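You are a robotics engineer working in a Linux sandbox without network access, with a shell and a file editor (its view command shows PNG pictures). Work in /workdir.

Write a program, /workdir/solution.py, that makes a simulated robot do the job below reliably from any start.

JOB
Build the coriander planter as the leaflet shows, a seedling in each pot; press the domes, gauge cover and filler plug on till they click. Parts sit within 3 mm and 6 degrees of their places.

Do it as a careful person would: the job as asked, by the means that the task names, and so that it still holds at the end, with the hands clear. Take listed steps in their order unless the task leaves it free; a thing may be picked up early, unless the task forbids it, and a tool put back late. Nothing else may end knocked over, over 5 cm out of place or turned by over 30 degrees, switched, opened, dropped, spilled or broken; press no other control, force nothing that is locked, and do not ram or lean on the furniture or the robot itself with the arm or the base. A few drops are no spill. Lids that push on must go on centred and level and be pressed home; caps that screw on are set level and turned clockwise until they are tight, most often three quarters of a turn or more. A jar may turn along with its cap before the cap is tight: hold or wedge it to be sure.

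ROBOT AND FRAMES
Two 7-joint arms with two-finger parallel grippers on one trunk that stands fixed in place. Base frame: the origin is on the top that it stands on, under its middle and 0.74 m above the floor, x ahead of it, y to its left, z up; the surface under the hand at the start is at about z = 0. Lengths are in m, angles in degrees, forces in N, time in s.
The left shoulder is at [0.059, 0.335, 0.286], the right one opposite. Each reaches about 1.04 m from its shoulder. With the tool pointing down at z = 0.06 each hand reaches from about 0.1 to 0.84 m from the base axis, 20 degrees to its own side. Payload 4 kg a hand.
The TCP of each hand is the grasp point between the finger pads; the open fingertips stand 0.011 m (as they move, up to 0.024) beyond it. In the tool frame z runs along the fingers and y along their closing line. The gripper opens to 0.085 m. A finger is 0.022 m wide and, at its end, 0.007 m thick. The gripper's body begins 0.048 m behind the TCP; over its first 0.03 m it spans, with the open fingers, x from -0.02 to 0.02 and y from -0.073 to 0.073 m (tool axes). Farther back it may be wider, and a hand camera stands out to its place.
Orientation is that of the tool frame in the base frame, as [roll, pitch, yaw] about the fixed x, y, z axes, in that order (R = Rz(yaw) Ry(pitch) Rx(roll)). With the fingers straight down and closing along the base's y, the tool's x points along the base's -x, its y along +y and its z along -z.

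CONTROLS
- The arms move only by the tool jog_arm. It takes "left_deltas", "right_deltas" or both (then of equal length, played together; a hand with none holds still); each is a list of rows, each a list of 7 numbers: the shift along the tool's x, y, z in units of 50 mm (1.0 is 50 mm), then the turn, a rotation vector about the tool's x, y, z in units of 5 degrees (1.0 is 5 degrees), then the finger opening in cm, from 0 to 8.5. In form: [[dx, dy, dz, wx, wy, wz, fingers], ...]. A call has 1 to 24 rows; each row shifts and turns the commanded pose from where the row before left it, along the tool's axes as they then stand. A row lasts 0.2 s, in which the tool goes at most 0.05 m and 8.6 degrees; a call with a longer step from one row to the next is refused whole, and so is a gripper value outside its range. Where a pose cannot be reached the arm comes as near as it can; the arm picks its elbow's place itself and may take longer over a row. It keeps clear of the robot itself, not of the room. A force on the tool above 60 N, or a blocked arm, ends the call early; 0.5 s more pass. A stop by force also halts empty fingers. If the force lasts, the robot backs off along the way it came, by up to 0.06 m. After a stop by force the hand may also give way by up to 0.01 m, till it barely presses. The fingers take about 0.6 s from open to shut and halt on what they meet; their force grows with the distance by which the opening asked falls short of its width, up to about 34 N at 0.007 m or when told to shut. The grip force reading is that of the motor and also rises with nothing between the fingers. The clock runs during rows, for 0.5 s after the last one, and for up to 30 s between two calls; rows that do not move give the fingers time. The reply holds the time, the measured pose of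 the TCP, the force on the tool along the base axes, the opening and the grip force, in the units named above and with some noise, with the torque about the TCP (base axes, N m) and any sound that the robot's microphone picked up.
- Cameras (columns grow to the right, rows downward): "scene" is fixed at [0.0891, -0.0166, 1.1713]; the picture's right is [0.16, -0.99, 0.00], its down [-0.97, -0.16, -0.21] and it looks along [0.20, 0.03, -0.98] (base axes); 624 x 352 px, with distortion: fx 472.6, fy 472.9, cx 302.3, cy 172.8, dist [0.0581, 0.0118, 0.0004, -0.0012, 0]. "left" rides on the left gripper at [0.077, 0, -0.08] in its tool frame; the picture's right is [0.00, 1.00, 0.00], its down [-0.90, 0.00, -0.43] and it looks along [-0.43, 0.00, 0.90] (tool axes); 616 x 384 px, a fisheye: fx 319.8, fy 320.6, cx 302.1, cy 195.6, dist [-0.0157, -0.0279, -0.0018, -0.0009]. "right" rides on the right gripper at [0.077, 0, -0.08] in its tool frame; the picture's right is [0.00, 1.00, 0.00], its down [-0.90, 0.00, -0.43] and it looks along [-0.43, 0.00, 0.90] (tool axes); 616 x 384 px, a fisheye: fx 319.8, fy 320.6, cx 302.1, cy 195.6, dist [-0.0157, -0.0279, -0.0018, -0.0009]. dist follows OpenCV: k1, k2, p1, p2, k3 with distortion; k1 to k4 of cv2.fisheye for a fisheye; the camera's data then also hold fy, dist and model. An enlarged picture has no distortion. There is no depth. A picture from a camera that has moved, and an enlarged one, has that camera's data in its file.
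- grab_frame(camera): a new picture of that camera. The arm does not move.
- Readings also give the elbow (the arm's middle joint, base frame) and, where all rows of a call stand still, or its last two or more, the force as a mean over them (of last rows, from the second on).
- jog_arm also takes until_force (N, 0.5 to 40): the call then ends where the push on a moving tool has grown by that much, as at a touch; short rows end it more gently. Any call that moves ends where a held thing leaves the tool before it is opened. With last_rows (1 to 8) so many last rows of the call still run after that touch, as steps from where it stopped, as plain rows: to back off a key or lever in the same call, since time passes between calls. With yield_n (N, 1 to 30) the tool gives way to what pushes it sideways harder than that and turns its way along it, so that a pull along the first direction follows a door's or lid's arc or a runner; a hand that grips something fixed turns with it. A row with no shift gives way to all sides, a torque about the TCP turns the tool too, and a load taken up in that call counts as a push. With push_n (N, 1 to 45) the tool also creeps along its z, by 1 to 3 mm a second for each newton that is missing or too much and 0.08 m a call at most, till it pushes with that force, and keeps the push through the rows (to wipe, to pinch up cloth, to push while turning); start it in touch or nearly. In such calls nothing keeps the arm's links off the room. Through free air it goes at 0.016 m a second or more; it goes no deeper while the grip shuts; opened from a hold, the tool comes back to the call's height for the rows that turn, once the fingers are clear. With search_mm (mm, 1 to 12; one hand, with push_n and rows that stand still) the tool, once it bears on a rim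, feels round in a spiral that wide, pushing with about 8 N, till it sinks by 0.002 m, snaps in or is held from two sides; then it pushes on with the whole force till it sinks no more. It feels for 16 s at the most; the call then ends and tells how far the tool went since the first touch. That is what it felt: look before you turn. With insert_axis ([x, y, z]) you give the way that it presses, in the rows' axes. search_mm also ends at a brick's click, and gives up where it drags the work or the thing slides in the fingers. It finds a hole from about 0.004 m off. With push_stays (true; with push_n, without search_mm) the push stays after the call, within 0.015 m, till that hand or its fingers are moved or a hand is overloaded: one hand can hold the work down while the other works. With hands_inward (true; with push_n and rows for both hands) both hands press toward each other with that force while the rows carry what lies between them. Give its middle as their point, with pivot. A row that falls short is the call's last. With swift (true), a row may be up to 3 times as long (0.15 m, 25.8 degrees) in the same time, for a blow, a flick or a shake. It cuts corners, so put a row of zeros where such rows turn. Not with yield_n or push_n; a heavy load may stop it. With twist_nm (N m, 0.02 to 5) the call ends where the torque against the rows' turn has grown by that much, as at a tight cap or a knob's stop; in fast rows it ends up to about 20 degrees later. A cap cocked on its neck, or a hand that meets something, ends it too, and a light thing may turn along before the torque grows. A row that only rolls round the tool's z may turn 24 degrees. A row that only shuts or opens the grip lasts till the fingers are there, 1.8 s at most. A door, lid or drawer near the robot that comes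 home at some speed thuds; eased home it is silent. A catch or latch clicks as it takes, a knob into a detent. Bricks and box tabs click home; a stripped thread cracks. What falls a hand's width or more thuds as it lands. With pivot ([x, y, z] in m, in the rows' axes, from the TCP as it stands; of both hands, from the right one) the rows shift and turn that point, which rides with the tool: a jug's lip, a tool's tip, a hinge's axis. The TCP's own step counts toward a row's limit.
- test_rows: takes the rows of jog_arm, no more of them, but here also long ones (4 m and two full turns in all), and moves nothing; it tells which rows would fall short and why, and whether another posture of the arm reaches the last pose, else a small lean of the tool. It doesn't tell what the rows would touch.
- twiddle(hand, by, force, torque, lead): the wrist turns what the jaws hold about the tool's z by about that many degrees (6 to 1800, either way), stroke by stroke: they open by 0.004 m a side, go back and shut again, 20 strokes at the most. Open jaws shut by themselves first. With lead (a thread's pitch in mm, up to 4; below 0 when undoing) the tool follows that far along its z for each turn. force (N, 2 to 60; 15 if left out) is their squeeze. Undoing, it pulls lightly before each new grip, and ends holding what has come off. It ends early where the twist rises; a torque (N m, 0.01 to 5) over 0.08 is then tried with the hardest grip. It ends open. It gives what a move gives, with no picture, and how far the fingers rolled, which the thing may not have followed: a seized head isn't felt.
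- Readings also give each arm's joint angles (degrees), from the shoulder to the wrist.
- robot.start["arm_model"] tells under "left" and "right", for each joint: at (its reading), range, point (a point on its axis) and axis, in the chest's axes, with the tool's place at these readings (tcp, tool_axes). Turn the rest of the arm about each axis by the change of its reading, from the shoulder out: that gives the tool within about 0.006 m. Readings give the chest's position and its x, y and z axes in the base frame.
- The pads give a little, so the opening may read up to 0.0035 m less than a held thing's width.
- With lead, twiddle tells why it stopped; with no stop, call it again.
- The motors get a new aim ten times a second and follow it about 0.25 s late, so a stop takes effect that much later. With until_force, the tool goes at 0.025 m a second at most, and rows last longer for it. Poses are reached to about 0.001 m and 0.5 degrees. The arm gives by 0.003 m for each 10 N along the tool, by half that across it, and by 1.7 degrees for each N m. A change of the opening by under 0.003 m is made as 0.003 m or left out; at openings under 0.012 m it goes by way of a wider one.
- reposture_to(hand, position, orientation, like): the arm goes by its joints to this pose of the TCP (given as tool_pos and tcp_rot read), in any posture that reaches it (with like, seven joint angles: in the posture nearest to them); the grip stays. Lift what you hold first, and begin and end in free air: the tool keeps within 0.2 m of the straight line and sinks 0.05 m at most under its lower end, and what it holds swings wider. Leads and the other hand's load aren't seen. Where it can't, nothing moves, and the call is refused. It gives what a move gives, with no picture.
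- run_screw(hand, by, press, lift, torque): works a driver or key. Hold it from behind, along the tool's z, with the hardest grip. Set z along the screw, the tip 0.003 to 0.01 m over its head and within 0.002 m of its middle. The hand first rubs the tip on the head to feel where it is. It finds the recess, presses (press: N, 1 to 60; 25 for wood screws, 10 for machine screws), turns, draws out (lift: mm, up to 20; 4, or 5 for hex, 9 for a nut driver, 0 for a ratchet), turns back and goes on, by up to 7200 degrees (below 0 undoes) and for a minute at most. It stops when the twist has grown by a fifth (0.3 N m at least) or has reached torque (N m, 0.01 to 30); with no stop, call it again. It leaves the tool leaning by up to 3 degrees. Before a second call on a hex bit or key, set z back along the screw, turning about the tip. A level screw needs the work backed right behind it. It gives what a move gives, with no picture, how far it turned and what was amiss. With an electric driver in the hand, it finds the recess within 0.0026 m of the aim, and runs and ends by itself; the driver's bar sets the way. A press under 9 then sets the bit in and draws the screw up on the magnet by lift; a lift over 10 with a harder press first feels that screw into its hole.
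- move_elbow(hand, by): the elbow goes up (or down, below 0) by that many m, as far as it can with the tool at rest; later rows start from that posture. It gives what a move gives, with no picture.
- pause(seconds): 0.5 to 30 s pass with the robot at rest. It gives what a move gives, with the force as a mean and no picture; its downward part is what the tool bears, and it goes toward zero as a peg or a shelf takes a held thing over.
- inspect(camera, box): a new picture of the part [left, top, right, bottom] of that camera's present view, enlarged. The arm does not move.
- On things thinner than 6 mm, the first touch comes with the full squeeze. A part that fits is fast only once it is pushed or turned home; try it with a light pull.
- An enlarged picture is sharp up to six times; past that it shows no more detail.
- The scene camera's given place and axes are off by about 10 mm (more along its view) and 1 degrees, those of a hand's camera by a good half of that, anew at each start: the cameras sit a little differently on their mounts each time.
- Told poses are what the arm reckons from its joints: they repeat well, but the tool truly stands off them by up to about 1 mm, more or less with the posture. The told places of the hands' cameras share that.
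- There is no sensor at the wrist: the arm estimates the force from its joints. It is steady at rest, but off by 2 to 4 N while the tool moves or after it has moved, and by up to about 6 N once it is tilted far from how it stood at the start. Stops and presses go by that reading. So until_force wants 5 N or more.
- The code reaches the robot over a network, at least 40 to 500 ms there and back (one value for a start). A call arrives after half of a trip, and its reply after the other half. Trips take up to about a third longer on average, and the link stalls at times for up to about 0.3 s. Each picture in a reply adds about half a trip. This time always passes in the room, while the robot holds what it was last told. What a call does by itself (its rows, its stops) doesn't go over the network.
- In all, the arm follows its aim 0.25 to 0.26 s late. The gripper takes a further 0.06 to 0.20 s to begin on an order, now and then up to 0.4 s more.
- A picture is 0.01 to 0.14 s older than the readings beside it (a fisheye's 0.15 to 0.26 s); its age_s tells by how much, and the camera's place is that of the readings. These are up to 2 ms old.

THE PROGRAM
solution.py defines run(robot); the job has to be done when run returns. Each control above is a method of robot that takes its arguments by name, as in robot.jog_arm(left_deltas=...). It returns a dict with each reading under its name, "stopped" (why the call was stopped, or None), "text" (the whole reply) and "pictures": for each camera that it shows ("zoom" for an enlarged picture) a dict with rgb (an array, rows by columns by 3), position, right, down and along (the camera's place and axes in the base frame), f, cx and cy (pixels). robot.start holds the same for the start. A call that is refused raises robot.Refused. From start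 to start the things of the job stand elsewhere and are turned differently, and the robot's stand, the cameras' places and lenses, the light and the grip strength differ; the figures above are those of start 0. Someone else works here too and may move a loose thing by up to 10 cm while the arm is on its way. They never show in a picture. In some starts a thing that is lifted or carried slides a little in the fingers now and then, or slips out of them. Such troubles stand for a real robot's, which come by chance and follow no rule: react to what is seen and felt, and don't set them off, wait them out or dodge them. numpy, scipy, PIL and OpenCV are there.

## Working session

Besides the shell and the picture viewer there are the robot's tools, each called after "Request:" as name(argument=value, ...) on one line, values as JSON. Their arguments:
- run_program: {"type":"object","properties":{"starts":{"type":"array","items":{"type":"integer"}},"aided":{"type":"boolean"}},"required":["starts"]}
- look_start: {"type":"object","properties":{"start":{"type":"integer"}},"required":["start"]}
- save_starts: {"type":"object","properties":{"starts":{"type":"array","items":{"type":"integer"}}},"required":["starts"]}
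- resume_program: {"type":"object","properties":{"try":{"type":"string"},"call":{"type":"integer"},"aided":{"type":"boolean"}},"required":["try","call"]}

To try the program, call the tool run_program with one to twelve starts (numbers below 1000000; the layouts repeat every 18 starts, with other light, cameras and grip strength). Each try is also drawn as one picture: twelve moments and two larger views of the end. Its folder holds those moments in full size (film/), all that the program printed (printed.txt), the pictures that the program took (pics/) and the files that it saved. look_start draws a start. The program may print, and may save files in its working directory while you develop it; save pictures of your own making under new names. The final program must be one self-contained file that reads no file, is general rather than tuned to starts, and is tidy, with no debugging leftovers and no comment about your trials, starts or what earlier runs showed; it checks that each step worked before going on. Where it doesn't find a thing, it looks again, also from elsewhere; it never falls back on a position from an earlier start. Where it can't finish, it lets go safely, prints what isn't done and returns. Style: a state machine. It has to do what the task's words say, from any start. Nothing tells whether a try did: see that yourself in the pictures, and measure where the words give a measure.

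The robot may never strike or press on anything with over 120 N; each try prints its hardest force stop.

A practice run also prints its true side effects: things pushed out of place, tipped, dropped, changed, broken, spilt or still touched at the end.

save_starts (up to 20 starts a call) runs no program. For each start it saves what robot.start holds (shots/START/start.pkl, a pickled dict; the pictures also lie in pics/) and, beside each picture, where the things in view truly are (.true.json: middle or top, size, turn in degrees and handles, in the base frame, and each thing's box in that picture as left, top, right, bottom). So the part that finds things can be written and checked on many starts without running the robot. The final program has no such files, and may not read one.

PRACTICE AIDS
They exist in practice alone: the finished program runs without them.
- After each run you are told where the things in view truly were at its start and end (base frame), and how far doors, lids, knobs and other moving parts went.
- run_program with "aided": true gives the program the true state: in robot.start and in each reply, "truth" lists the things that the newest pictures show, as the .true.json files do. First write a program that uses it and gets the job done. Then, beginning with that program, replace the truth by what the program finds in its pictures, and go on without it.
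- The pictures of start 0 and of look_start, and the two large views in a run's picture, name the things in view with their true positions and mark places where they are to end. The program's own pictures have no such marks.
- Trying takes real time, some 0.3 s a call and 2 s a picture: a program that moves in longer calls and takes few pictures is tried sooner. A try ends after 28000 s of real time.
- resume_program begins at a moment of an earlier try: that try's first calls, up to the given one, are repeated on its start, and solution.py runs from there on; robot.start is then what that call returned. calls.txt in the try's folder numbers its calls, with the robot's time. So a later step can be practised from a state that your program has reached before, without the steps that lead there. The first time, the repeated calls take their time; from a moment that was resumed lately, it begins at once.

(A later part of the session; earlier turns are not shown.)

```bash
cd /workdir && cat src/f_arm.py src/g_grasp.py
```

```text
# ---------------------------------------------------------------- moving an arm

OPEN = 0.085
JOINT_MARGIN = 10
TRANSIT_ROOM = 0.025
GIVE = 0.0003


def swing(a, b, way=0):
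    """Poses on a straight line from a to b that turn about the vertical the short way, or else the long way."""
    D = b.R @ a.R.T
    twist = np.degrees(np.arctan2(D[1, 0] - D[0, 1], D[0, 0] + D[1, 1]))
    twist -= 360 * np.sign(twist) * way
    w = to_rotvec(a.R.T @ turn(UP, -twist) @ b.R)
    n = int(max(1, np.ceil(np.linalg.norm(b.p - a.p) / 0.045), np.ceil(np.hypot(twist, np.degrees(np.linalg.norm(w))) / 7.5)))
    return [Pose(a.p + (b.p - a.p) * t, turn(UP, twist * t) @ a.R @ from_rotvec(w * t)) for t in np.arange(1, n + 1) / n]


def raised(pose, height):
    return pose.shifted(UP * max(0.0, height - pose.p[2]))


def stacked(poses):
    return np.array([pose.p for pose in poses]), np.array([pose.R for pose in poses])


@dataclass
class Route:
    """A way through free air: tool poses to jog along, then postures to go through, then poses again."""
    leave: list
    postures: list
    arrive: list


class Arm:
    def __init__(self, robot, hand, scene):
        self.robot, self.hand, self.scene = robot, hand, scene
        self.chain = Chain(robot.start, hand)
        self.side = np.sign(self.chain.shoulder[1])
        self.other = None
        self.load = self.hold = None
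        self.opening = OPEN
        self.read(robot.start)
        self.lens = robot.start["pictures"][hand]
        self.mount = self.pose.inverse() @ camera_pose(self.lens)
        self.correction = np.zeros(6)
        foot = self.chain.shoulder * (1, 1, 0)
        self.column = [rod(foot, foot + 0.22 * UP, 0.047), rod(foot + 0.2 * UP, foot + 0.34 * UP, 0.066)]

    def read(self, reply):
        self.reply = reply
        self.q = np.array(reply[self.hand + "_joint angles"])
        self.pose = Pose(np.array(reply[self.hand + "_tool_pos"]),
                         Rotation.from_euler("xyz", reply[self.hand + "_tcp_rot"], degrees=True).as_matrix())
        self.gap = reply[self.hand + "_finger_gap"]
        self.force = np.array(reply[self.hand + "_contact_force"])

    # What the arm takes up.

    def link_balls(self, q):
        points = self.chain.forward(q)[3]
        t = np.linspace(0, 1, 8)[:, None]
        line = [points[..., i, None, :] * (1 - t) + points[..., j, None, :] * t for i, j in ((1, 3), (3, 5), (5, 6))]
        centres = np.concatenate([line[0][..., 2:, :], line[1], line[2][..., 1:5, :]], -2)
        return np.concatenate([centres, np.full(centres.shape[:-1] + (1,), 0.055)], -1)

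    def tool_balls(self, opening=None):
        balls = hand_balls(self.gap if opening is None or self.load else opening)
        return np.vstack([balls, carried(self.load.kind.balls, self.load.pose.p, self.load.pose.R)]) if self.load else balls

    def links(self):
        points = self.chain.forward(self.q)[3]
        return self.column + [rod(points[i], points[j], 0.055).grown(0.002) for i, j in ((1, 3), (3, 5), (5, 6))]

    def body(self):
        return self.links() + [solid.moved(self.pose) for solid in (peg(0, 0, (-150, 25), 75), peg(60, 0, (-180, -70), 50))]

    def obstacles(self, without=()):
        return self.scene.solids(without) + self.other.body()

    def room(self, q, balls, solids):
        """Least room round the hand and the links, in each of the postures."""
        p, R = self.chain.forward(q)[:2]
        return np.minimum(clearance(solids + self.column, carried(balls, p, R)), clearance(solids, self.link_balls(q)))

    # Planning.

    def effort(self, p, R):
        """How awkward each of the poses is to take from the present posture; infinite where out of reach."""
        q = self.chain.postures(p, R, np.arange(-60, 61, 20.0))
        margin, travel = self.chain.margin(q), np.abs(q - self.q)
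        elbow = self.chain.forward(np.nan_to_num(q))[3][..., 3, 2]
        cost = (travel.max(-1) + travel.sum(-1) / 4) / 200 + np.maximum(30 - margin, 0) / 15 + np.maximum(0.55 - elbow, 0) * 5
        cost += np.maximum(20 - np.abs(q[..., 5]), 0) / 20
        return np.where(margin > JOINT_MARGIN - 3, cost, np.inf).min(-1)

    def reaches_down(self, points):
        """Whether the hand can work at each of the points with its fingers straight down."""
        points = np.reshape(points, (-1, 3))
        R = np.broadcast_to(tool_down(180), (len(points), 3, 3))
        return np.all([self.chain.margin(self.chain.postures(points + UP * up, R, np.zeros(1))).max(-1) > JOINT_MARGIN + 1
                       for up in (0, 0.03, 0.1)], 0)

    def traces(self, q, poses):
        """The postures along the poses, or None where the arm would come near a limit or drop its elbow."""
        path, good = self.chain.follow(q, poses)
        least = min(JOINT_MARGIN, self.chain.margin(q) - 0.5)
        fine = good and self.chain.margin(path).min() > least and self.chain.margin(path[-1]) > JOINT_MARGIN
        return path if fine else None

    def can_go_on(self, q, stops, solids):
        """Whether the arm can follow straight lines through the stops with its links clear."""
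        poses = [pose for a, b in zip(stops, stops[1:]) for pose in between(a, b, 0.03, 6)]
        path = self.traces(q, poses or stops)
        return path is not None and clearance(solids, self.link_balls(path)).min() > 0.01

    def elbow_droop(self, q):
        """How far the elbow is swivelled from its highest place, in degrees."""
        shoulder, elbow, wrist = self.chain.forward(q)[3][[1, 3, 5]]
        line = unit(wrist - shoulder)
        return angle_between(np.cross(line, elbow - shoulder), np.cross(line, UP))

    def route(self, stops, opening=None, by_joints=False):
        """A clear way to the first of the stops, from where the others can be reached; None if there is none."""
        solids, balls, goal = self.obstacles(), self.tool_balls(opening), stops[0]
        end = clearance(solids + self.column, carried(balls, goal.p, goal.R))
        needed = min(TRANSIT_ROOM, end - 0.002, self.room(self.q, balls, solids) - 0.002)
        find = self.joint_route if by_joints else self.jog_route
        return find(stops, solids, lambda path: self.room(path, balls, solids).min() > needed)

    def jog_route(self, stops, solids, is_clear):
        goal = stops[0]
        for height, detour in ((0, False), (0.22, False), (0.32, False), (0.32, True)):
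            a, b = raised(self.pose, height), raised(goal, height)
            for way in (0, 1):
                across = swing(a, b, way)
                if detour:
                    half = across[len(across) // 2]
                    via = Pose(np.array([0.38, np.clip(half.p[1], -0.3, 0.3), height]), half.R)
                    across = swing(a, via) + swing(via, b)
                poses = (swing(self.pose, a) if a.p[2] > self.pose.p[2] else []) + across + (swing(b, goal) if b.p[2] > goal.p[2] else [])
                path = self.traces(self.q, poses)
                if path is not None and self.elbow_droop(path[-1]) < 40 and is_clear(path) and self.can_go_on(path[-1], stops, solids):
                    return Route(poses, [], [])
        return None

    def joint_route(self, stops, solids, is_clear):
        goal = stops[0]
        for height in (0.25, 0.36):
            leave, top = swing(self.pose, raised(self.pose, height)), raised(goal, height)
            out = self.chain.follow(self.q, leave)[0]
            q = self.chain.postures(top.p[None], top.R[None])[0]
            q, miss = self.chain.settle(q[self.chain.margin(q) > JOINT_MARGIN], top.p, top.R, 6)
            q = q[miss < 0.001]
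            cost = np.abs(q - out[-1]).max(-1) / 4 + [self.elbow_droop(one) for one in q] - np.minimum(self.chain.margin(q), 30)
            for end in q[np.argsort(cost)[:6]]:
                arrive = swing(top, goal)
                down = self.traces(end, arrive)
                line = np.linspace(out[-1], end, int(np.abs(end - out[-1]).max() / 5) + 2)
                if down is not None and is_clear(np.vstack([out, line, down])) and self.can_go_on(down[-1], stops, solids):
                    return Route(leave, self.legs(line), arrive)
        return None

    def legs(self, line):
        """The fewest postures that cut a line of postures into legs that the robot will take."""
        p = self.chain.forward(line)[0]
        for count in range(1, 6):
            cuts = np.linspace(0, len(line) - 1, count + 1).astype(int)
            if all(p[i:j + 1, 2].min() > min(p[i, 2], p[j, 2]) - 0.03
                   and np.linalg.norm(p[i:j + 1] - np.linspace(p[i], p[j], j + 1 - i), axis=1).max() < 0.15 for i, j in zip(cuts, cuts[1:])):
                break
        return list(line[cuts[1:]])

    def first_reachable(self, options, opening=None, tries=10):
        """Of (cost, stops, tag) options the cheapest to which there is a route: (route, stops, tag), or None."""
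        if not options:
            return None
        costs = np.array([cost for cost, _, _ in options], float)
        costs[clearance(self.obstacles() + self.column, carried(self.tool_balls(opening), *stacked([o[1][0] for o in options]))) < 0.004] = np.inf
        costs = costs + np.max([self.effort(*stacked([stops[end] for _, stops, _ in options])) for end in (0, -1)], 0)
        order = [i for i in np.argsort(costs) if np.isfinite(costs[i])]
        order = order[:tries // 2] + order[tries // 2::max(1, len(order) // tries)][:tries]
        for _, by_joints, i in sorted((costs[i] + 1.5 * by_joints, by_joints, i) for i in order for by_joints in (False, True)):
            route = self.route(options[i][1], opening, by_joints)
            if route:
                return (route, *options[i][1:])
        return None

    # Moving.

    def rows(self, poses):
        rows, at = [], self.pose
        for pose in poses:
            step = at.inverse() @ pose
            rows.append([*map(float, step.p / 0.05), *map(float, np.degrees(to_rotvec(step.R)) / 5), round(self.opening * 100, 3)])
            at = pose
        return rows

    def play(self, rows, **options):
        """Plays the rows; True if they ran to their end."""
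        for i in range(0, len(rows), 24):
            self.read(self.robot.jog_arm(**{self.hand + "_deltas": rows[i:i + 24]}, **options))
            self.check_load()
            if self.reply["stopped"]:
                return False
        return True

    def check_load(self):
        if self.load and self.gap < self.hold.width - 0.007:
            self.load = None
            raise Setback(f"the {self.hand} hand lost its part")

    def jog(self, poses, **options):
        return self.play(self.rows(poses), **options)

    def still(self, count, **options):
        return self.play([[0, 0, 0, 0, 0, 0, round(self.opening * 100, 3)]] * count, **options)

    def follow(self, poses):
        """Jogs along the poses, and makes up for a small miss at their end."""
        if not poses:
            return
        if self.jog(poses + poses[-1:]) and not self.is_at(poses[-1]) and np.linalg.norm(self.force) < 8:
            self.jog(between(self.pose, poses[-1], 0.01, 4))
        if self.reply["stopped"] or not self.is_at(poses[-1]):
            raise Setback(f"the {self.hand} arm stopped on its way ({self.reply['stopped'] or 'it fell short'})")

    def is_at(self, pose):
        distance, angle = apart(pose, self.pose)
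        return distance < 0.005 and angle < 2.3

    def line(self, goal, step=0.03):
        self.follow(between(self.pose, goal, step, 7))

    def feel(self, goal, step, force):
        """Moves to the goal, unless it meets something first; True if it did not."""
        return self.jog(between(self.pose, goal, step, 3), until_force=force)

    def push(self, force, count):
        """Pushes along the fingers for so many rows and eases off again; True if something clicked."""
        self.still(count, push_n=force)
        clicked = any(word in str(self.reply.get("heard")) for word in ("snap", "click"))
        for _ in range(3):
            if -self.force @ self.pose.axis > 5:
                self.jog([self.pose.shifted(GIVE * (self.force @ self.pose.axis + 2) * self.pose.axis)])
        return clicked

    def fingers(self, opening):
        self.opening = opening
        self.still(2)

    def would_reach(self, goal):
        """Whether the robot itself finds the straight line to the goal in reach."""
        rows = self.rows(between(self.pose, goal, 0.02, 7))
        return "fall short" not in self.robot.test_rows(**{self.hand + "_deltas": rows})["text"]

    def held(self):
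        return Thing(self.load.kind, self.pose @ self.load.pose)

    def travel(self, route, opening=None):
        if opening is not None and not self.load:
            self.opening = opening
        self.follow(route.leave)
        for q in route.postures:
            pose = self.chain.pose(q)
            angles = Rotation.from_matrix(pose.R).as_euler("xyz", degrees=True)
            try:
                self.read(self.robot.reposture_to(hand=self.hand, position=pose.p.tolist(), orientation=angles.tolist(), like=q.tolist()))
            except self.robot.Refused:
                raise Setback(f"the {self.hand} arm refused a change of posture")
            self.check_load()
            if np.abs(self.q - q).max() > 15:
                raise Setback(f"the {self.hand} arm took another posture than planned")
        self.follow(route.arrive)

    def go_to_any(self, options, opening=None):
        """Travels to the best of the options and returns its stops and tag."""
        best = self.first_reachable(options, opening)
        if best is None:
            raise Setback(f"the {self.hand} arm finds no clear way")
        self.travel(best[0], opening)
        return best[1:]

    def parking(self):
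        out = turn(UP, 25 if self.side > 0 else -10)
        spot = self.chain.shoulder * (1, 1, 0) + out @ (0.47, 0, 0.48)
        return [(0, [Pose(spot, out @ turn(EY, -15) @ tool_down(yaw))], None) for yaw in range(60, 301, 30)]

    def park(self):
        """Lifts the hand out of the other arm's way."""
        if not any(self.is_at(stops[0]) for _, stops, _ in self.parking()):
            self.go_to_any(self.parking())

    # Looking.

    def camera(self):
        return (self.pose @ self.mount).nudged(self.correction)

    def look_at(self, target, distance, leans=(0, 15, 30), without=(), unlike=()):
        """Takes a picture from where the target lies open, leaning as little as it can, and from another side than the given views."""
        options, solids = [], self.scene.standing(without) + self.other.body() + self.column
        around = target + 0.04 * heading(np.arange(0, 360, 45)) + 0.02 * UP
        for lean, towards in [(lean, towards) for lean in leans for towards in range(0, 360, 60 if lean else 360)]:
            back = turn(UP, towards) @ turn(EY, lean) @ UP
            R, eye = frame_about(-back), target + distance * back
            cost = lean / 25 + 3 * hidden(solids, around, eye).mean()
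            cost += sum(max(0, 28 - angle_between(back, view.camera.p - target)) / 5 for view in unlike)
            tools = [Pose(eye, R @ turn(UP, roll)) @ self.mount.inverse() for roll in range(0, 360, 20)]
            options += [(cost + max(0, angle_between(tool.axis, -UP) - 30) / 30, [tool], None) for tool in tools]
        self.go_to_any(options, OPEN)
        return self.snap()

    def snap(self, points=None):
        """An enlarged picture round the points, or of the whole middle of the view."""
        height, width = self.lens["rgb"].shape[:2]
        centre, half = np.array([width, height]) / 2, height / 2
        if points is not None:
            q = self.camera().local(points)
            off = np.arctan2(np.hypot(q[:, 0], q[:, 1]), q[:, 2])[:, None]
            uv = unit(q[:, :2]) * off * self.lens["f"] + (self.lens["cx"], self.lens["cy"])
            half = np.clip(np.ptp(uv, axis=0).max() / 2 + 12, 52, half)
            centre = np.clip((uv.min(0) + uv.max(0)) / 2, half, (width - half, height - half))
        reply = self.robot.inspect(camera=self.hand, box=[int(v) for v in (*(centre - half), *(centre + half))])
        blockers = [solid.moved(self.pose).grown(0.002) for solid in finger_solids(self.gap)]
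        return View(reply["pictures"]["zoom"], self, blockers + [solid.grown(0.008) for solid in self.links()[:3] + self.other.body()])


# ---------------------------------------------------------------- ways to hold a part

# In mm: the width and the fingertips' height for a hold from above; the width and the pads' height for a slanted one.
GRIPS = {WICK: (12, 21, 12, 24), FLOAT: (15, 82, 15, 85), PLUG: (29.4, 12, 29.4, 20), COVER: (29.3, 24, 29.5, 30),
         POT: (46.7, 41.2, 56, 37.6), SEEDLING: (35.4, 45, 35.4, 47), DOME: (53, 44, 53, 48)}
SLANTS = (0, 180) + tuple(side * slant for slant in (20, 35, 45, 55, 63, 90, 115, 135) for side in (1, -1))
STEEPEST = 64
PAD = 0.011
REGRASP = 4


@dataclass
class Hold:
    """A tool pose that takes a part, the part's width there, and how far the fingers open for it."""
    tool: Pose
    width: float
    cost: float
    opening: float = OPEN

    def is_from_above(self, part):
        return angle_between(self.tool.axis, -part.pose.axis) < 5


def hold_at(tip, R, width, cost):
    return Hold(Pose(tip - fingertip(width) * R[:, 2], R), width, cost)


def deck_holds(deck):
    """By the handle, or by the web between the middle holes."""
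    ways = [((0, 45, 14), 0, 10, 0), ((np.mean(STATIONS[1:3]), 0, 3), 90, 21, 2), ((np.mean(STATIONS[2:]), 0, 3), 90, 21, 2.5)]
    return [hold_at(deck.pose.apply(np.array(tip) * MM), deck.pose.R @ tool_down(yaw + flip), width * MM, cost)
            for tip, yaw, width, cost in ways for flip in (0, 180)]


def holds(part):
    """Ways to hold a part; the cost tells how far it then still is from being ready for its seat."""
    if not part.kind.round:
        return deck_holds(part)
    top_width, tip_height, side_width, pad_height = np.array(GRIPS[part.kind]) * MM
    axis = part.pose.axis
    frame = Pose(part.pose.p, turn(UP, heading_of(axis)) @ turn(EY, angle_between(axis, UP)))
    ground = part.pose.apply(part.kind.skin)[:, 2].min() + 0.003 - (part.kind is WICK) * 0.0015
    found = []
    for slant in SLANTS:
        for R in frame.R @ turn(UP, np.arange(0, 360, 15.0)) @ turn(EY, slant) @ tool_down(0):
            tilt, roll = angle_between(R[:, 2], -UP), abs(R[2, 1])
            if tilt > STEEPEST or roll > 0.6:
                continue
            if slant == 0:
                found.append(hold_at(frame.apply(tip_height * UP), R, top_width, 0))
                continue
            tip = frame.apply(pad_height * UP) + PAD * R[:, 2]
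            lift = max(0, ground - (tip[2] - PAD * abs(R[2, 0]) - (side_width / 2 + 0.0115) * roll))
            back = unit(R[:, 2] - axis * (R[:, 2] @ axis)) if is_lying(part) else -UP
            lift /= max(-back[2], 0.3)
            if lift < PAD * (abs(R[:, 0] @ back) + abs(R[:, 2] @ back)) - 0.0035:
                cost = REGRASP * (1 if abs(slant) < STEEPEST else 2) + 2 * roll + max(0, max(tilt, abs(slant) % 90) - 50) / 25
                found.append(hold_at(tip - lift * back, R, side_width, cost))
    return found


def hand_room(tools, width, opening, solids, floor, load=None):
    """For each tool pose, the least room round the hand on its way in and as it shuts; negative where the floor is in the way."""
    p, R = stacked(tools)
    opened = hand_balls(opening)
    balls = np.vstack([hand_balls(width), opened] + [opened - (0, 0, back, 0) for back in (0.012, 0.03, 0.055)])
    balls = carried(balls, p, R)
    return np.where(clearance(floor, balls) > 0.0003, clearance(solids, balls), -1)


def clear_holds(part, solids, floor, least=0.0015):
    """The holds for which there is room, each with the fingers' opening that suits it best."""
    clear, every = [], holds(part)
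    for width in {hold.width for hold in every}:
        group = [hold for hold in every if hold.width == width]
        plays = np.array([0.008, 0.005, 0.003])
        rooms = np.array([hand_room([hold.tool for hold in group], width, width + 2 * play, solids, floor) for play in plays])
        margins = np.minimum(rooms, plays[:, None])
        for hold, margin, room in zip(group, margins.T, rooms.T):
            best = margin.argmax()
            if margin[best] > least:
                crowding = (0.008 - margin[best]) * 200 + max(0, 0.02 - room[best]) * 25
                clear.append(Hold(hold.tool, width, hold.cost + crowding, width + 2 * plays[best]))
    return clear


def backed_off(tool, by):
    return tool.shifted(-by * tool.axis)


def free_spots(scene, reach, arms, count=8):
    """Level spots within the arms' reach with much room round them, rather near a point, each with a cost."""
    low, high = (scene.board.pose.apply((*corner, 0))[:2] for corner in TABLE_TOP)
    spots = grid(np.maximum(low + 0.1, (0.15, -1)), high - 0.1, 0.02, scene.ground).reshape(-1, 3)
    ring = spots[:, None] + 0.05 * heading(np.arange(0, 360, 30))
    spots = spots[(np.ptp(scene.ground(ring), axis=1) < MM) & (spots[:, 2] < 0.014)]
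    for arm in arms:
        spots = spots[arm.reaches_down(spots + 0.04 * UP) & (np.linalg.norm(spots - arm.chain.shoulder, axis=1) > 0.4)]
    balls = np.stack([np.c_[spots + UP * height, np.zeros(len(spots))] for height in (0.01, 0.04, 0.08)], 1)
    room = clearance(scene.standing(), balls, 0.09)
    cost = np.where(room > 0.045, (0.09 - room) * 40 + np.linalg.norm(spots - reach, axis=1) * 2, np.inf)
    chosen = []
    while len(chosen) < count and np.isfinite(cost.min()):
        chosen.append((spots[cost.argmin()], cost.min()))
        cost[np.linalg.norm(spots - chosen[-1][0], axis=1) < 0.06] = np.inf
    return chosen


def set_down_bearing(load):
    """How a held part is best set down: its turn with the tool's yaw at zero, and the height of its middle."""
    kind, tool = load.kind, tool_down(0)
    axis = tool @ load.pose.axis
    pitch, height = LYING[kind]
    for goal, middle in ((UP, kind.height / 2), (turn(UP, heading_of(axis)) @ turn(EY, pitch) @ UP, height), (-UP, kind.height / 2)):
        if angle_between(axis, goal) < STEEPEST + 6:
            break
    return righting(axis, goal) @ tool @ load.pose.R, middle
```

```bash
cd /workdir && cat src/h_job.py x_debug.py ld.py lg.sh ed.py
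```

```text
# ---------------------------------------------------------------- the job

State = Enum("State", "SURVEY CHOOSE SEARCH APPROACH GRASP RESET CARRY INSERT PRESS VERIFY RECOVER REVIEW DONE")

HOVER = 0.07
MOST_SETBACKS, MOST_TRIES = 30, 14
SLIPS = [(0, 0, 0)] + [(0, z, pitch) for z in (0, 7, -7) for pitch in (0, 12, -12) if z or pitch] + [(7, 0, 0), (-7, 0, 0)]
SURVEY_SPOTS = ((0.12, 0.40), (-0.11, 0.42), (-0.16, 0.14), (0.10, 0.14))


class Job:
    """The state machine: each state is a method that returns the next state."""

    def __init__(self, robot):
        self.scene = Scene()
        self.arms = [Arm(robot, hand, self.scene) for hand in HANDS]
        self.arms[0].other, self.arms[1].other = self.arms[::-1]
        self.arm, self.seat, self.part, self.views = self.arms[0], None, None, []
        self.shunned, self.last_seen, self.sweep = [], {}, []
        self.setbacks, self.tries = 0, dict.fromkeys(self.scene.seats, 0)

    def run(self):
        state = State.SURVEY
        while state is not State.DONE:
            try:
                state = getattr(self, state.name.lower())()
            except Setback as setback:
                self.setbacks += 1
                print(f"{state.name.lower()}: {setback}")
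                state = State.RECOVER if self.setbacks < MOST_SETBACKS else State.DONE
        self.finish()

    def use(self, arm):
        self.arm = arm
        arm.other.park()

    # Getting to know the table.

    def survey(self):
        views = []
        for arm in self.arms:
            self.use(arm)
            self.calibrate(arm)
            for x, y in SURVEY_SPOTS:
                views.append(arm.look_at(self.scene.board.pose.apply((x, y * arm.side, 0)), 0.44, (0, 12, 24)))
        take_stock(self.scene, views, *self.table_top())
        return State.CHOOSE

    def table_top(self):
        return [self.scene.board.pose.apply((*corner, 0))[:2] for corner in TABLE_TOP]

    def calibrate(self, arm):
        """Finds board, tank and deck, and from several views of them how the hand's camera sits."""
        scene = self.scene
        views = [arm.look_at(np.array([0.36, y * arm.side, 0]), 0.44, (0, 12)) for y in (0.2, -0.03)]
        for x, z, yaw in ((0.38, 0.2, 100), (0.36, 0.28, 180), (0.38, 0.22, 260)):
            arm.go_to_any([(0, [Pose(np.array([x, -0.04, z]), tool_down(yaw - 40 * arm.side))], None)], OPEN)
            views.append(arm.snap())
        if scene.board is None:
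            tank, deck = calibrate(arm, views, [find_fixture(kind, views, np.array([0.36, 0]), 0.25, 0.012) for kind in (TANK, DECK)])
            if min(tank.belief, deck.belief - 0.3) < 0.3:
                raise Setback("the tank and the deck are not seen clearly")
            scene.board, scene.seats[0].part, scene.loose = find_board(views, [tank, deck]), tank, [deck]
        else:
            calibrate(arm, views, [scene.seats[0].part, scene.loose[0]])

    def look_round(self, point, sides=2):
        """Takes stock of what lies round a point, from one side or two."""
        nearby = [part for part in self.scene.loose if np.linalg.norm(part.middle - point) < 0.05]
        self.views = []
        for leans in ((15, 30), (0, 15, 30))[-sides:]:
            self.views.append(self.arm.look_at(point * (1, 1, 0) + 0.02 * UP, 0.3, leans, nearby, self.views))
        low, high = self.table_top()
        take_stock(self.scene, self.views, np.maximum(point[:2] - 0.14, low), np.minimum(point[:2] + 0.14, high))

    # Picking a part.

    def choose(self):
        self.seat = self.next_seat()
        if self.seat is None:
            return State.REVIEW
        if self.tries[self.seat] >= MOST_TRIES:
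            return State.DONE
        parts = [part for part in self.scene.loose if part.kind is self.seat.kind]
        if not parts:
            return State.SEARCH
        self.sweep = []
        self.tries[self.seat] += 1
        best = self.easiest(parts) or self.easiest([other for other in self.scene.loose if other not in parts and other.kind.round
                                                    and any(near(other.solids(), part.middle, 0.09) for part in parts)])
        if best is None:
            raise Setback(f"no {self.seat.kind.name} can be taken")
        arm, self.part = best
        self.use(arm)
        return State.APPROACH

    def next_seat(self):
        return next((seat for seat in self.scene.seats if seat.part is None), None)

    def options(self, arm, part):
        """The arm's ways to take the part, as (cost, stops, hold)."""
        options, serves = [], self.serves(arm)
        for hold in clear_holds(part, self.scene.standing([part]) + arm.column + arm.other.column, self.scene.floor()):
            failures = [apart(hold.tool, tool) for who, tool in self.shunned if who is arm]
            cost = hold.cost + sum(2 for distance, angle in failures if distance < 0.03 and angle < 25)
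            cost += REGRASP * (hold.is_from_above(part) and not serves)
            options.append((cost, [backed_off(hold.tool, HOVER), hold.tool], hold))
        return options

    def serves(self, arm):
        """Whether the arm reaches the present seat."""
        kind = self.seat.kind
        height = GRIPS[kind][1] + 20 if kind.round else 35
        return arm.reaches_down(self.seat.pose(height).p)[0]

    def easiest(self, parts):
        """The arm and the part that go best together, or None."""
        choices = []
        for part in parts:
            for arm in self.arms:
                options = self.options(arm, part)
                if options:
                    costs = np.array([option[0] for option in options]) + arm.effort(*stacked([option[2].tool for option in options]))
                    across = max(0, -arm.side * part.middle[1]) * 5
                    choices.append((costs.min() + across + 0.3 * (arm is not self.arm) + 10 * max(0, SURE - part.belief), arm, part))
        choices = [choice for choice in choices if np.isfinite(choice[0])]
        return min(choices, key=lambda choice: choice[0])[1:] if choices else None

    def search(self):
        """Looks over the table spot by spot, beginning where such a part was last seen."""
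        if not self.sweep:
            low, high = self.table_top()
            spots = grid(low + 0.1, high - 0.03, 0.18, lambda spots: 0).reshape(-1, 3)
            hint = self.last_seen.get(self.seat.kind, self.scene.board.middle)
            self.sweep = [hint] + sorted(spots, key=lambda spot: np.linalg.norm(spot - hint))
        spot = self.sweep.pop(0)
        self.use(self.arms[int(spot[1] < 0)])
        self.look_round(spot, 1)
        if not self.sweep:
            self.setbacks += MOST_SETBACKS // 3
            raise Setback(f"no {self.seat.kind.name} found")
        return State.CHOOSE

    def approach(self):
        """Looks at the part from nearby, as it may have been moved."""
        kind, expected = self.part.kind, self.part.middle
        self.last_seen[kind] = expected
        if kind is DECK:
            self.views = [self.arm.look_at(expected, 0.36, without=[self.part])]
            self.part.pose = right_way_round(self.part, self.views, self.scene.standing([self.part])).pose
            return State.GRASP
        self.look_round(expected)
        found = [part for part in self.scene.loose if part.kind is kind and np.linalg.norm(part.middle - expected) < 0.025]
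        if not found:
            return State.CHOOSE
        self.part = found[0]
        return State.GRASP

    def grasp(self):
        arm, part, scene = self.arm, self.part, self.scene
        options = self.options(arm, part)
        if not options:
            return State.CHOOSE
        self.shunned.append((arm, min(options, key=lambda option: option[0])[2].tool))
        _, hold = arm.go_to_any(options, OPEN)
        self.shunned[-1] = (arm, hold.tool)
        fit = fit_resting(part, self.views + [arm.snap(part.points())], scene.ground, scene.solids([part]))
        if fit.belief < LIKELY - 0.1:
            part.belief = 1.0
            return State.CHOOSE
        part.pose = fit.pose
        options = [option for option in self.options(arm, part) if apart(option[2].tool, hold.tool)[1] < 25]
        if not options:
            return State.CHOOSE
        hold = min(options, key=lambda option: option[0] + apart(option[2].tool, hold.tool)[1] / 5)[2]
        arm.opening = hold.opening
        arm.line(backed_off(hold.tool, HOVER - 0.015))
        if not arm.would_reach(hold.tool):
            raise Setback(f"the {part.kind.name} is out of reach this way")
        if not arm.feel(hold.tool, 0.005, 9) or apart(arm.pose, hold.tool)[0] > 0.003:
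            raise Setback(f"the hand met something on its way to the {part.kind.name}")
        arm.fingers(0)
        if not -0.0055 < arm.gap - hold.width < 0.004:
            raise Setback(f"the fingers missed the {part.kind.name}")
        scene.loose.remove(part)
        arm.hold, arm.load = hold, Thing(part.kind, hold.tool.inverse() @ part.pose)
        arm.line(arm.pose.shifted(0.05 * UP), 0.012)
        self.shunned.pop()
        ready = part.kind is self.seat.kind and hold.is_from_above(part) and self.serves(arm)
        return State.CARRY if ready else State.RESET

    # Bringing it somewhere.

    def in_hand(self, view, solids):
        """Measures where the part sits in the fingers."""
        arm = self.arm
        pads = arm.pose @ Pose(UP * (fingertip(arm.gap) - PAD), np.eye(3))
        guess, fits = Guess(arm.held(), pads, (3, 0.7, 2, 0.7, 4, 0.7)), []
        for x, z, pitch in SLIPS:
            slipped = Thing(arm.load.kind, guess.moved([x * MM, 0, z * MM, 0, np.radians(pitch), 0]))
            fits += refine([Guess(slipped, pads, guess.spread)], [view], (5, 3, 2, 1.2, 0.8), solids)
            fits[-1].belief = support(fits[-1], [view], solids)[0]
            if fits[0].belief > SURE:
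                break
        fit = max(fits, key=lambda fit: fit.belief + 0.12 * (fit is fits[0]))
        arm.load = Thing(fit.kind, arm.pose.inverse() @ fit.pose, fit.belief)

    def tool_for(self, goal):
        """The tool pose, nearest to the present one, that puts the held part at the goal."""
        arm = self.arm
        held = arm.held().pose
        return Pose(goal.p, righting(held.axis, goal.axis) @ held.R if arm.load.kind.round else goal.R) @ arm.load.pose.inverse()

    def placings(self, goals, hover):
        """Options for putting the held part at any of the (cost, pose) goals with room to let go."""
        arm = self.arm
        tools = [goal @ arm.load.pose.inverse() for _, goal in goals]
        rooms = hand_room(tools, arm.hold.width, arm.hold.width + 0.008, self.scene.standing() + arm.column, self.scene.floor())
        return [(cost + max(0, 0.012 - room) * 120, [tool.shifted(hover * UP), tool, backed_off(tool, HOVER)], goal)
                for (cost, goal), tool, room in zip(goals, tools, rooms) if room > 0.0005]

    def let_go(self):
        arm = self.arm
        arm.load = None
        arm.fingers(min(OPEN, arm.gap + 0.011))
        arm.line(backed_off(arm.pose, HOVER), 0.015)

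    def reset(self):
        """Stands the part on a free spot, or lays it there, so that it can be taken again in a better way."""
        arm, scene, kind = self.arm, self.scene, self.arm.load.kind
        R, height = set_down_bearing(arm.load)
        spots = free_spots(scene, (arm.pose.p + scene.carrier().pose.p) / 2, [arm] if self.serves(arm) else self.arms)
        goals = [(cost, posed(kind, spot + height * UP, turn(UP, yaw) @ R).pose) for spot, cost in spots for yaw in range(0, 360, 20)]
        if is_lying(Thing(kind, goals[0][1])):
            axes = np.array([goal.axis for _, goal in goals])
            tools = [Pose(goal.p, turn(UP, heading_of(axis)) @ turn(EY, 45) @ tool_down(yaw))
                     for (_, goal), axis in zip(goals, axes) for yaw in (0, 180)]
            efforts = arm.effort(*stacked(tools)).reshape(-1, 2).min(1)
            goals = [(cost + effort, goal) for (cost, goal), effort in zip(goals, efforts)]
        _, goal = arm.go_to_any(self.placings(goals, 0.05))
        self.in_hand(arm.snap(arm.held().points()), [])
        arm.line(self.tool_for(goal.shifted(0.006 * UP)), 0.015)
        arm.feel(self.tool_for(goal.shifted(-0.004 * UP)), MM, 5)
        self.let_go()
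        scene.loose.append(Thing(kind, goal, 1.0))
        return State.CHOOSE

    def carry(self):
        """Brings the part over its seat and lines it up by sight."""
        arm, seat, scene = self.arm, self.seat, self.scene
        goals = []
        for yaw in range(0, 360, 15) if seat.kind.round else [0]:
            goal = seat.pose(self.release_height()) @ Pose(np.zeros(3), turn(UP, yaw))
            eye = (goal.shifted(seat.entry * MM * UP) @ arm.load.pose.inverse() @ arm.mount).p
            ring = seat.pose(seat.entry + 2).apply(circle(0, 0, 0, 20, 12))
            goals.append((2 * hidden(scene.standing(), ring, eye).mean(), goal))
        arm.go_to_any(self.placings(goals, (seat.free + 30) * MM))
        self.locate_seat(arm.snap())
        self.in_hand(arm.snap(arm.held().points()), [])
        arm.line(self.tool_for(seat.pose(seat.free + 12)), 0.015)
        return State.INSERT

    def release_height(self):
        return 3.5 if self.seat.kind is SEEDLING else 0

    def locate_seat(self, view):
        """Corrects the planter's pose, and that of the pot that takes the part, from a view."""
        scene, host = self.scene, self.seat.host.part
        carrier, held = scene.carrier(), self.arm.held().solids() if self.arm.load else []
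        solids = scene.standing([carrier, scene.seats[0].part]) + held
        fit, = refine([Guess(carrier, carrier.pose, (3, 3, 0.3, 0.1, 0.1, 0.7))], [view], (5, 3, 1.5, 1), solids)
        fit.belief = support(fit, [view], solids)[0]
        scene.move_planter(fit.pose @ carrier.pose.inverse())
        if host.kind.round:
            solids = scene.standing([host]) + held
            host.pose = refine([Guess(host, host.pose, (1, 1, 0.5, 0.3, 0.3, 0))], [view], (2, 1.2, 0.8), solids)[0].pose

    def height_over_seat(self):
        return self.seat.pose().local(self.arm.held().pose.p)[2] / MM

    def insert(self):
        arm, seat = self.arm, self.seat
        if seat.free > seat.entry:
            arm.feel(self.tool_for(seat.pose(seat.entry + 10)), 0.005, 7)
        view = arm.snap()
        self.locate_seat(view)
        self.in_hand(view, self.scene.standing())
        arm.line(self.tool_for(seat.pose(seat.entry + 3)), 0.005)
        arm.feel(self.tool_for(seat.pose(self.release_height() - 2 * (seat.kind is not SEEDLING))), 0.0015, 6)
        if self.height_over_seat() > seat.entry - 1.5:
            arm.still(5, push_n=12, search_mm=4)
        if seat.clicks:
            arm.push(28, 12)
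        self.let_go()
        seat.part = Thing(seat.kind, seat.pose())
        return State.VERIFY

    def verify(self):
        arm, seat = self.arm, self.seat
        view = arm.snap()
        part = seat.part
        solids = self.scene.standing([part] + [self.scene.seats[0].part] * (part.kind is DECK))
        fit, = refine([Guess(part, part.pose, (2, 2, 2, 2, 2, 0 if part.kind.round else 1))], [view], (4, 2, 1.2), solids)
        fit.belief = support(fit, [view], solids)[0]
        self.checked = fit
        if not self.scene.wanted(seat.kind):
            self.scene.loose = [other for other in self.scene.loose if other.kind is not seat.kind]
        return State.CHOOSE

    def recover(self):
        arm = self.arm
        if arm.load:
            arm.jog(between(arm.pose, arm.pose.shifted(0.05 * UP), 0.015, 5))
            return State.RESET
        arm.fingers(min(OPEN, arm.gap + 0.012))
        arm.jog(between(arm.pose, backed_off(arm.pose, 0.05), 0.015, 5))
        return State.CHOOSE if self.scene.board else State.SURVEY

    def review(self):
        return State.DONE

    def finish(self):
        for arm in self.arms:
            try:
                arm.park()
            except Setback:
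                pass
        left = [seat.kind.name for seat in self.scene.seats if seat.part is None]
        print("Not fitted: " + ", ".join(left) if left else "The planter is built.")


def run(robot):
    Job(robot).run()

# ---- debugging hooks
import time, pickle, traceback, sys as _sys
_LOG = open('log.txt', 'w')
_T0 = time.process_time(); _N = [0]; _J = []
def log(*a):
    j = _J[0] if _J else None
    print(f"[{max(x.reply['time_s'] for x in j.arms) if j else 0:6.1f} c{_N[0]} cpu{time.process_time()-_T0:.0f}]", *a, file=_LOG, flush=True)
def mm(v): return np.round(np.asarray(v)*1000, 1).tolist()
def desc(t): return f"{t.kind.name}@{np.round(t.middle*1000).astype(int).tolist()} ax{np.round(t.pose.axis,2).tolist()} b{t.belief:.2f}"
class _Robot:
    def __init__(s, r): s.r = r; s.start = r.start; s.Refused = r.Refused; s.pics = []
    def __getattr__(s, name):
        def call(**kw):
            _N[0] += 1
            rep = getattr(s.r, name)(**kw)
            opts = {k: v for k, v in kw.items() if not k.endswith('deltas') and k not in ('like','position','orientation','box','camera')}
            h = 'left' if 'left_deltas' in kw else 'right' if 'right_deltas' in kw else kw.get('hand')
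            if name == 'inspect': s.pics.append(_N[0])
            extra = [l for l in rep['text'].split('\n') if not l.startswith(('left_', 'right_', 'time_s', 'chest', 'Picture', 'pictures', 'left joints', 'right joints'))] if name != 'inspect' else ''
            extra = [l.replace('the force on the tool changed by as much as was asked', 'touch').split('; the commanded pose')[0] for l in extra]
            if h and h+'_tool_pos' in rep and (opts or rep['stopped'] or extra or np.linalg.norm(rep[h+'_contact_force']) > 7 or _STATE[0] in ('INSERT', 'PRESS')):
                log('   ', name, opts, mm(rep[h+'_tool_pos']), 'F', rep[h+'_contact_force'], 'gap', rep[h+'_finger_gap'], ' | '.join(extra)[:400])
            elif name == 'test_rows' and 'fall short' in rep['text']: log('   ', rep['text'][:300])
            return rep
        return call
def overlay(view, things, name, solids=()):
    im = np.clip((view.image[:, :, ::-1]-10)*max(1, 110/view.image.mean()), 0, 255).astype(np.uint8).copy()
    for k, t in enumerate(things):
        P = t.pose.apply(outline(t.kind, t.pose.local(view.camera.p), 100 if t.kind.round else 300)[0])
        for u, v in view.project(P[~hidden(view.blockers+list(solids), P, view.camera.p)]):
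            if abs(u) < 3000 and abs(v) < 3000: cv2.circle(im, (int(u*8), int(v*8)), 7, [(0,0,255),(255,0,255),(0,255,255)][k%3], -1, cv2.LINE_AA, 3)
    cv2.imwrite(f'o{_N[0]:03d}_{name}.jpg', im, [cv2.IMWRITE_JPEG_QUALITY, 88])
def _wrap(cls, name, after=None, before=None):
    f = getattr(cls, name)
    def g(self, *a, **k):
        if before: before(self, *a)
        try: r = f(self, *a, **k)
        except Setback as e:
            if name in [s.name.lower() for s in State]: log('SETBACK', name, e)
            raise
        if after: after(self, r, *a)
        return r
    setattr(cls, name, g)
_STATE = ['']; _LAST = []
for _s in State:
    if hasattr(Job, _s.name.lower()): _wrap(Job, _s.name.lower(), before=lambda j, n=_s.name: _STATE.__setitem__(0, n) or log(n, j.arm.hand, (desc(j.part) if n in ('APPROACH','GRASP') else '')))
def _scene(j): return dict(board=(j.scene.board.pose.p, j.scene.board.pose.R), fitted=[(s.part.pose.p, s.part.pose.R) if s.part else None for s in j.scene.seats],
    loose=[(t.kind.name, t.pose.p, t.pose.R, t.belief) for t in j.scene.loose], cor={a.hand: a.correction for a in j.arms}, q={a.hand: a.q for a in j.arms})
def _dump(j): pickle.dump(_scene(j), open(f'scene{_N[0]:03d}.pkl', 'wb'))
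_wrap(Job, 'survey', lambda j, r: (_dump(j), log('\n  '.join(desc(t) for t in [j.scene.board, j.scene.seats[0].part]+sorted(j.scene.loose, key=lambda t: t.kind.name)), [(mm(a.correction[:3]), np.degrees(a.correction[3:]).round(2).tolist()) for a in j.arms])))
_wrap(Job, 'look_round', lambda j, r, *a: overlay(j.views[0], [t for t in j.scene.loose if j.views[0].frames(t.middle)], 'look'))
_wrap(Job, 'grasp', lambda j, r: j.arm.load and log('    held', desc(j.part), 'gap', mm(j.arm.gap), 'w', mm(j.arm.hold.width), 'open', mm(j.arm.hold.opening), f'cost {j.arm.hold.cost:.1f} tilt {angle_between(j.arm.pose.axis,-UP):.0f} slant {angle_between(j.arm.load.pose.axis,-UP):.0f}', 'foot', mm(j.arm.load.pose.p), 'ax', j.arm.load.pose.axis.round(3)))
_wrap(Job, 'in_hand', lambda j, r, v, *a: (log('    in hand foot', mm(j.arm.load.pose.p), 'ax', j.arm.load.pose.axis.round(3), f'b{j.arm.load.belief:.2f}'), overlay(v, [j.arm.held()]+([j.seat.host.part] if j.seat and j.seat.host.part else []), 'hand')))
_wrap(Job, 'locate_seat', lambda j, r, *a: log('    seat', mm(j.seat.pose().p), f'yaw {heading_of(j.scene.carrier().pose.R[:,0]):.2f}'))
_wrap(Job, 'let_go', before=lambda j: log('    let go', mm(j.arm.held().pose.p), 'rel seat', mm(j.seat.pose().local(j.arm.held().pose.p))))
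_wrap(Job, 'verify', lambda j, r: (log('    check', mm(j.seat.pose().local(j.checked.pose.p)), f'tilt {angle_between(j.checked.pose.axis,UP):.1f} b{j.checked.belief:.2f}'), overlay(_LAST[0], [j.checked], 'check')))
_META = []
def _snap(a, v, *x):
    _META.append(dict(call=_N[0], hand=a.hand, pose=(a.pose.p, a.pose.R), gap=a.gap, q={b.hand: b.q for b in (a, a.other)}, cor=a.correction.copy(), state=_STATE[0],
        load=a.load and (a.load.kind.name, a.load.pose.p, a.load.pose.R), scene=a.scene.board and _scene(_J[0]), seat=_J[0].seat and a.scene.seats.index(_J[0].seat)))
    pickle.dump(_META, open('views.pkl', 'wb')); _LAST[:] = [v]
_wrap(Arm, 'snap', _snap)
#SHORT
ONLY = {WICK: 1, POT: 2, SEEDLING: 2, DOME: 2}
def _next_seat(j):
    seats = j.scene.seats
    return next((s for i, s in enumerate(seats) if s.part is None and sum(o.kind is s.kind for o in seats[:i]) < ONLY.get(s.kind, 9)), None)
Job.next_seat = _next_seat
_easiest = Job.easiest
def _hardest(j, parts):
    hard = [p for p in parts if p.kind.round and p.kind is j.seat.kind and p.pose.axis[2] < 0.8 and p.belief > SURE]
    return (j.tries[j.seat] == 1 and _easiest(j, hard)) or _easiest(j, parts)
Job.easiest = _hardest
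MOST_SETBACKS, MOST_TRIES = 6, 6
_search = Job.search; _SN = [0]
def _few(j):
    _SN[0] += 1
    if _SN[0] > 5: _SN[0] = 0; log('SKIP', j.seat.kind.name); j.seat.part = Thing(j.seat.kind, j.seat.pose()); return State.CHOOSE
    return _search(j)
Job.search = _few
#END
_wrap(Arm, 'fingers', lambda a, r, o: o == 0 and log('    shut', mm(a.gap), a.reply[a.hand+'_gripper_force']))
def run(robot):
    pickle.dump(dict(robot.start), open('start.pkl', 'wb'))
    j = Job(_Robot(robot)); _J.append(j)
    try: j.run()
    except Exception: log(traceback.format_exc()); print(traceback.format_exc()[-600:])
    log('END setbacks', j.setbacks)
"""Loads the zoom pictures of a run as views."""
import json, glob, pickle, os, time, cv2, numpy as np
from S import *
import fake
from mont import mont
def load_run(run, hands=None, upto=None):
    n = int(run.split('start')[1]); robot = fake.Fake(n % 18)
    job = Job(robot); arms = {a.hand: a for a in job.arms}
    meta = pickle.load(open(f'runs/{run}/views.pkl','rb')) if os.path.exists(f'runs/{run}/views.pkl') else None
    views = []
    for i, f in enumerate(sorted(glob.glob(f'runs/{run}/pics/*zoom.json'))[:upto]):
        d = json.load(open(f)); d['rgb'] = cv2.imread(f[:-4]+'png')[:, :, ::-1]
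        if meta:
            if i >= len(meta): break
            m = meta[i]
            for h in HANDS: arms[h].q = m['q'][h]; arms[h].pose = arms[h].chain.pose(m['q'][h])
            a = arms[m['hand']]; a.pose = Pose(*m['pose']); gap = m['gap']
            extra = [s.grown(0.008) for s in a.links()[:3] + a.other.body()]
        else:
            a = arms[hands(i)]; a.pose = camera_pose(d) @ a.mount.inverse(); gap = 0.085; extra = []; m = {}
        v = View(d, a, [s.moved(a.pose).grown(0.002) for s in finger_solids(gap)] + extra); v.rgb = d['rgb']; v.meta = m; v.file = f
        views.append(v)
    return job, arms, views
from ov import draw
#!/bin/bash
# lg.sh run from to
awk -v a=${2:-0} -v b=${3:-9999} '{ if (match($0,/ c[0-9]+ cpu/)) c=substr($0,RSTART+2,RLENGTH-6)+0; if (c>=a && c<=b) print }' runs/$1/log.txt | sed -E 's/^\[ *[0-9.]+ (c[0-9]+) cpu[0-9]+\]/\1/; s/jog_arm //; s/\(right hand\)|\(left hand\)//; s/  +/ /g' | cut -c1-${W:-200}
def sub(p, *pairs):
    s=open(p).read()
    for a,b in pairs:
        assert a in s, (p,a)
        s=s.replace(a,b)
    open(p,'w').write(s)
```

```bash
cd /workdir && ls runs | tail -20; for r in runs/014_*; do echo == $r; grep -c . $r/log.txt; grep -E "SETBACK|END|SKIP" $r/log.txt | cut -c1-150; done; cat fake.py plan_test.py
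```

```text
011_start21
011_start25
012_start18
012_start19
012_start21
012_start22
012_start24
012_start25
013_start18
013_start19
013_start21
013_start22
013_start24
013_start25
014_start18
014_start19
014_start21
014_start22
014_start24
014_start25
== runs/014_start18
152
[ 273.7 c119 cpu63] SETBACK carry the left arm finds no clear way
[ 279.9 c120 cpu68] SETBACK reset the left arm finds no clear way
[ 408.1 c181 cpu85] SETBACK reset the right arm finds no clear way
[ 409.8 c182 cpu85] SETBACK reset the right arm finds no clear way
[ 411.5 c183 cpu86] SETBACK reset the right arm finds no clear way
[ 413.4 c184 cpu86] SETBACK reset the right arm finds no clear way
[ 416.4 c185 cpu86] END setbacks 6
== runs/014_start19
338
[ 506.1 c270 cpu102] SETBACK carry the left arm stopped on its way (it fell short)
[ 541.7 c292 cpu110] SETBACK carry the left arm stopped on its way (it fell short)
[ 576.9 c314 cpu117] SETBACK carry the left arm stopped on its way (it fell short)
[ 614.7 c336 cpu125] SETBACK carry the left arm stopped on its way (it fell short)
[ 708.6 c412 cpu132] SETBACK insert the left arm stopped on its way (it fell short)
[ 723.7 c420 cpu132] END setbacks 5
== runs/014_start21
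146
[ 315.6 c121 cpu67] SETBACK reset the left arm finds no clear way
[ 322.1 c122 cpu72] SETBACK reset the left arm finds no clear way
[ 434.5 c171 cpu86] SETBACK reset the right arm refused a change of posture
[ 439.9 c174 cpu87] SETBACK reset the right arm refused a change of posture
[ 445.2 c177 cpu89] SETBACK reset the right arm refused a change of posture
[ 450.6 c180 cpu91] SETBACK reset the right arm refused a change of posture
[ 457.7 c183 cpu92] END setbacks 6
== runs/014_start22
260
[ 320.1 c157 cpu69] SETBACK reset the right arm refused a change of posture
[ 416.0 c203 cpu84] SETBACK grasp the pot is out of reach this way
[ 416.0 c203 cpu84] SETBACK grasp the pot is out of reach this way
[ 471.3 c234 cpu96] SETBACK grasp the pot is out of reach this way
[ 471.3 c234 cpu96] SETBACK grasp the pot is out of reach this way
[ 579.5 c293 cpu115] SETBACK carry the left arm stopped on its way (it fell short)
[ 619.3 c315 cpu122] SETBACK carry the left arm stopped on its way (it fell short)
[ 660.8 c337 cpu128] SETBACK carry the left arm stopped on its way (it fell short)
[ 665.1 c338 cpu128] END setbacks 6
== runs/014_start24
256
[ 381.8 c179 cpu74] SETBACK grasp the fingers missed the pot
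[ 381.8 c179 cpu74] SETBACK grasp the fingers missed the pot
[ 527.0 c255 cpu97] SETBACK carry the left arm stopped on its way (it fell short)
[ 565.6 c275 cpu104] SETBACK carry the left arm stopped on its way (it fell short)
[ 604.8 c295 cpu110] SETBACK carry the left arm stopped on its way (it fell short)
[ 642.8 c315 cpu116] SETBACK carry the left arm stopped on its way (it fell short)
[ 681.2 c335 cpu121] SETBACK carry the left arm stopped on its way (it fell short)
[ 685.1 c336 cpu121] END setbacks 6
== runs/014_start25
267
[ 521.2 c248 cpu97] SETBACK carry the left arm stopped on its way (it fell short)
[ 560.6 c268 cpu104] SETBACK carry the left arm stopped on its way (it fell short)
[ 600.2 c288 cpu111] SETBACK carry the left arm stopped on its way (it fell short)
[ 640.1 c308 cpu119] SETBACK carry the left arm stopped on its way (it fell short)
[ 681.4 c328 cpu126] SETBACK carry the left arm stopped on its way (it fell short)
[ 722.2 c350 cpu133] SETBACK carry the left arm stopped on its way (it fell short)
[ 727.2 c352 cpu133] END setbacks 6
"""Kinematic stand-in for the robot."""
import pickle, numpy as np
from S import *
class Fake:
    class Refused(Exception): pass
    def __init__(s, start):
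        s.start = pickle.load(open(f'/workdir/shots/{start}/start.pkl','rb')) if isinstance(start,int) else start
        s.ch = {h: Chain(s.start,h) for h in HANDS}; s.q = {h: np.array(s.start[h+'_joint angles']) for h in HANDS}
        s.gap = {h: 0.085 for h in HANDS}; s.t = 0; s.n = 0; s.nrep = 0
    def reply(s):
        r = dict(stopped=None, text='', time_s=round(s.t,1))
        for h in HANDS:
            P = s.ch[h].pose(s.q[h])
            r.update({h+'_joint angles': s.q[h].round(1), h+'_tool_pos': P.p, h+'_tcp_rot': Rotation.from_matrix(P.R).as_euler('xyz',degrees=True), h+'_finger_gap': s.gap[h], h+'_contact_force':[0,0,0]})
        return r
    def jog_arm(s, left_deltas=None, right_deltas=None, **kw):
        h = 'left' if left_deltas else 'right'; rows = left_deltas or right_deltas
        P = s.ch[h].pose(s.q[h]); assert len(rows) <= 24
        for r in rows:
            r = np.array(r); assert np.linalg.norm(r[:3]) <= 1 and np.linalg.norm(r[3:6])*5 <= 8.6, r
            P = P.nudged([*(r[:3]*0.05), *np.radians(r[3:6]*5)]); s.q[h] = s.ch[h].settle(s.q[h], P.p, P.R)[0]; s.gap[h] = r[6]/100
        s.t += 0.2*len(rows)+0.7; s.n += 1
        return s.reply()
    def reposture_to(s, hand, position, orientation, like):
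        s.t += max(3, np.abs(s.q[hand]-like).max()/20); s.q[hand] = np.array(like); s.nrep += 1
        return s.reply()
    def inspect(s, camera, box): return dict(pictures=dict(zoom={}))
    def test_rows(s, **kw): return dict(text='every row is in reach')
"""Planning-only test: kinematic robot, perfect vision, scene from a pickle."""
import sys, time, pickle, glob, numpy as np, S, fake
from S import *
KINDS={k.name:k for k in list(LYING)+[DECK]}
class FV:
    blockers=[]
    def frames(s,*a): return True
def scene_of(layout):
    import os
    f=f'scenes/{layout}.pkl'
    return pickle.load(open(f,'rb'))
def test(layout, verbose=False):
    d=scene_of(layout); robot=fake.Fake(layout); j=Job(robot); log=[]
    S.take_stock=lambda *a:None; Arm.snap=lambda *a:FV()
    S.fit_resting=lambda t,*a:Thing(t.kind,t.pose,0.9); S.right_way_round=lambda t,*a:t
    S.refine=lambda gs,*a,**k:[Thing(g.thing.kind,g.thing.pose) for g in gs]; S.support=lambda *a:(0.9,1)
    if hasattr(S,'find_fixture'): S.find_fixture=lambda kind,*a: {BOARD:Thing(BOARD,Pose(*d['board'])),TANK:Thing(TANK,Pose(*d['fitted'][0])),DECK:[Thing(DECK,Pose(p,R)) for n,p,R,b in d['loose'] if n=='deck'][0]}[kind]
    survey=j.survey
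    def sv():
        r=survey(); j.scene.loose=[Thing(KINDS[n],Pose(p,R),0.9) for n,p,R,b in d['loose']]; return r
    j.survey=sv
    jog=robot.jog_arm
    def jog2(**kw):
        r=jog(**kw)
        for a in j.arms:
            if robot.gap[a.hand]<0.009:
                P=a.chain.pose(robot.q[a.hand]); w=a.hold.width if a.load else min(holds(j.part),key=lambda h:apart(h.tool,P)[0]*500+apart(h.tool,P)[1]).width
                r[a.hand+'_finger_gap']=w
        r['text']='click'
        return r
    robot.jog_arm=jog2
    rep=robot.reposture_to
    def rep2(**kw):
        r=rep(**kw)
        for a in j.arms:
            if a.load: r[a.hand+'_finger_gap']=a.hold.width
        return r
    robot.reposture_to=rep2
    g=j.grasp
    def g2():
        r=g()
        if j.arm.load: log.append(f"{j.part.kind.name[:2]}{j.arm.hand[0].upper()}{'' if r is State.CARRY else '~'}{j.arm.hold.cost:.1f}")
        return r
    j.grasp=g2
    def search():
        print('  missing', j.seat.kind.name); j.seat.part=Thing(j.seat.kind,j.seat.pose()); return State.CHOOSE
    j.search=search
    t=time.time(); j.run()
    print(f'layout {layout}: robot {robot.t:.0f}s calls {robot.n} rep {robot.nrep} cpu {time.time()-t:.0f}s setbacks {j.setbacks} |',' '.join(log), flush=True)
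if __name__=='__main__':
    for l in sys.argv[1:]: test(int(l))
```

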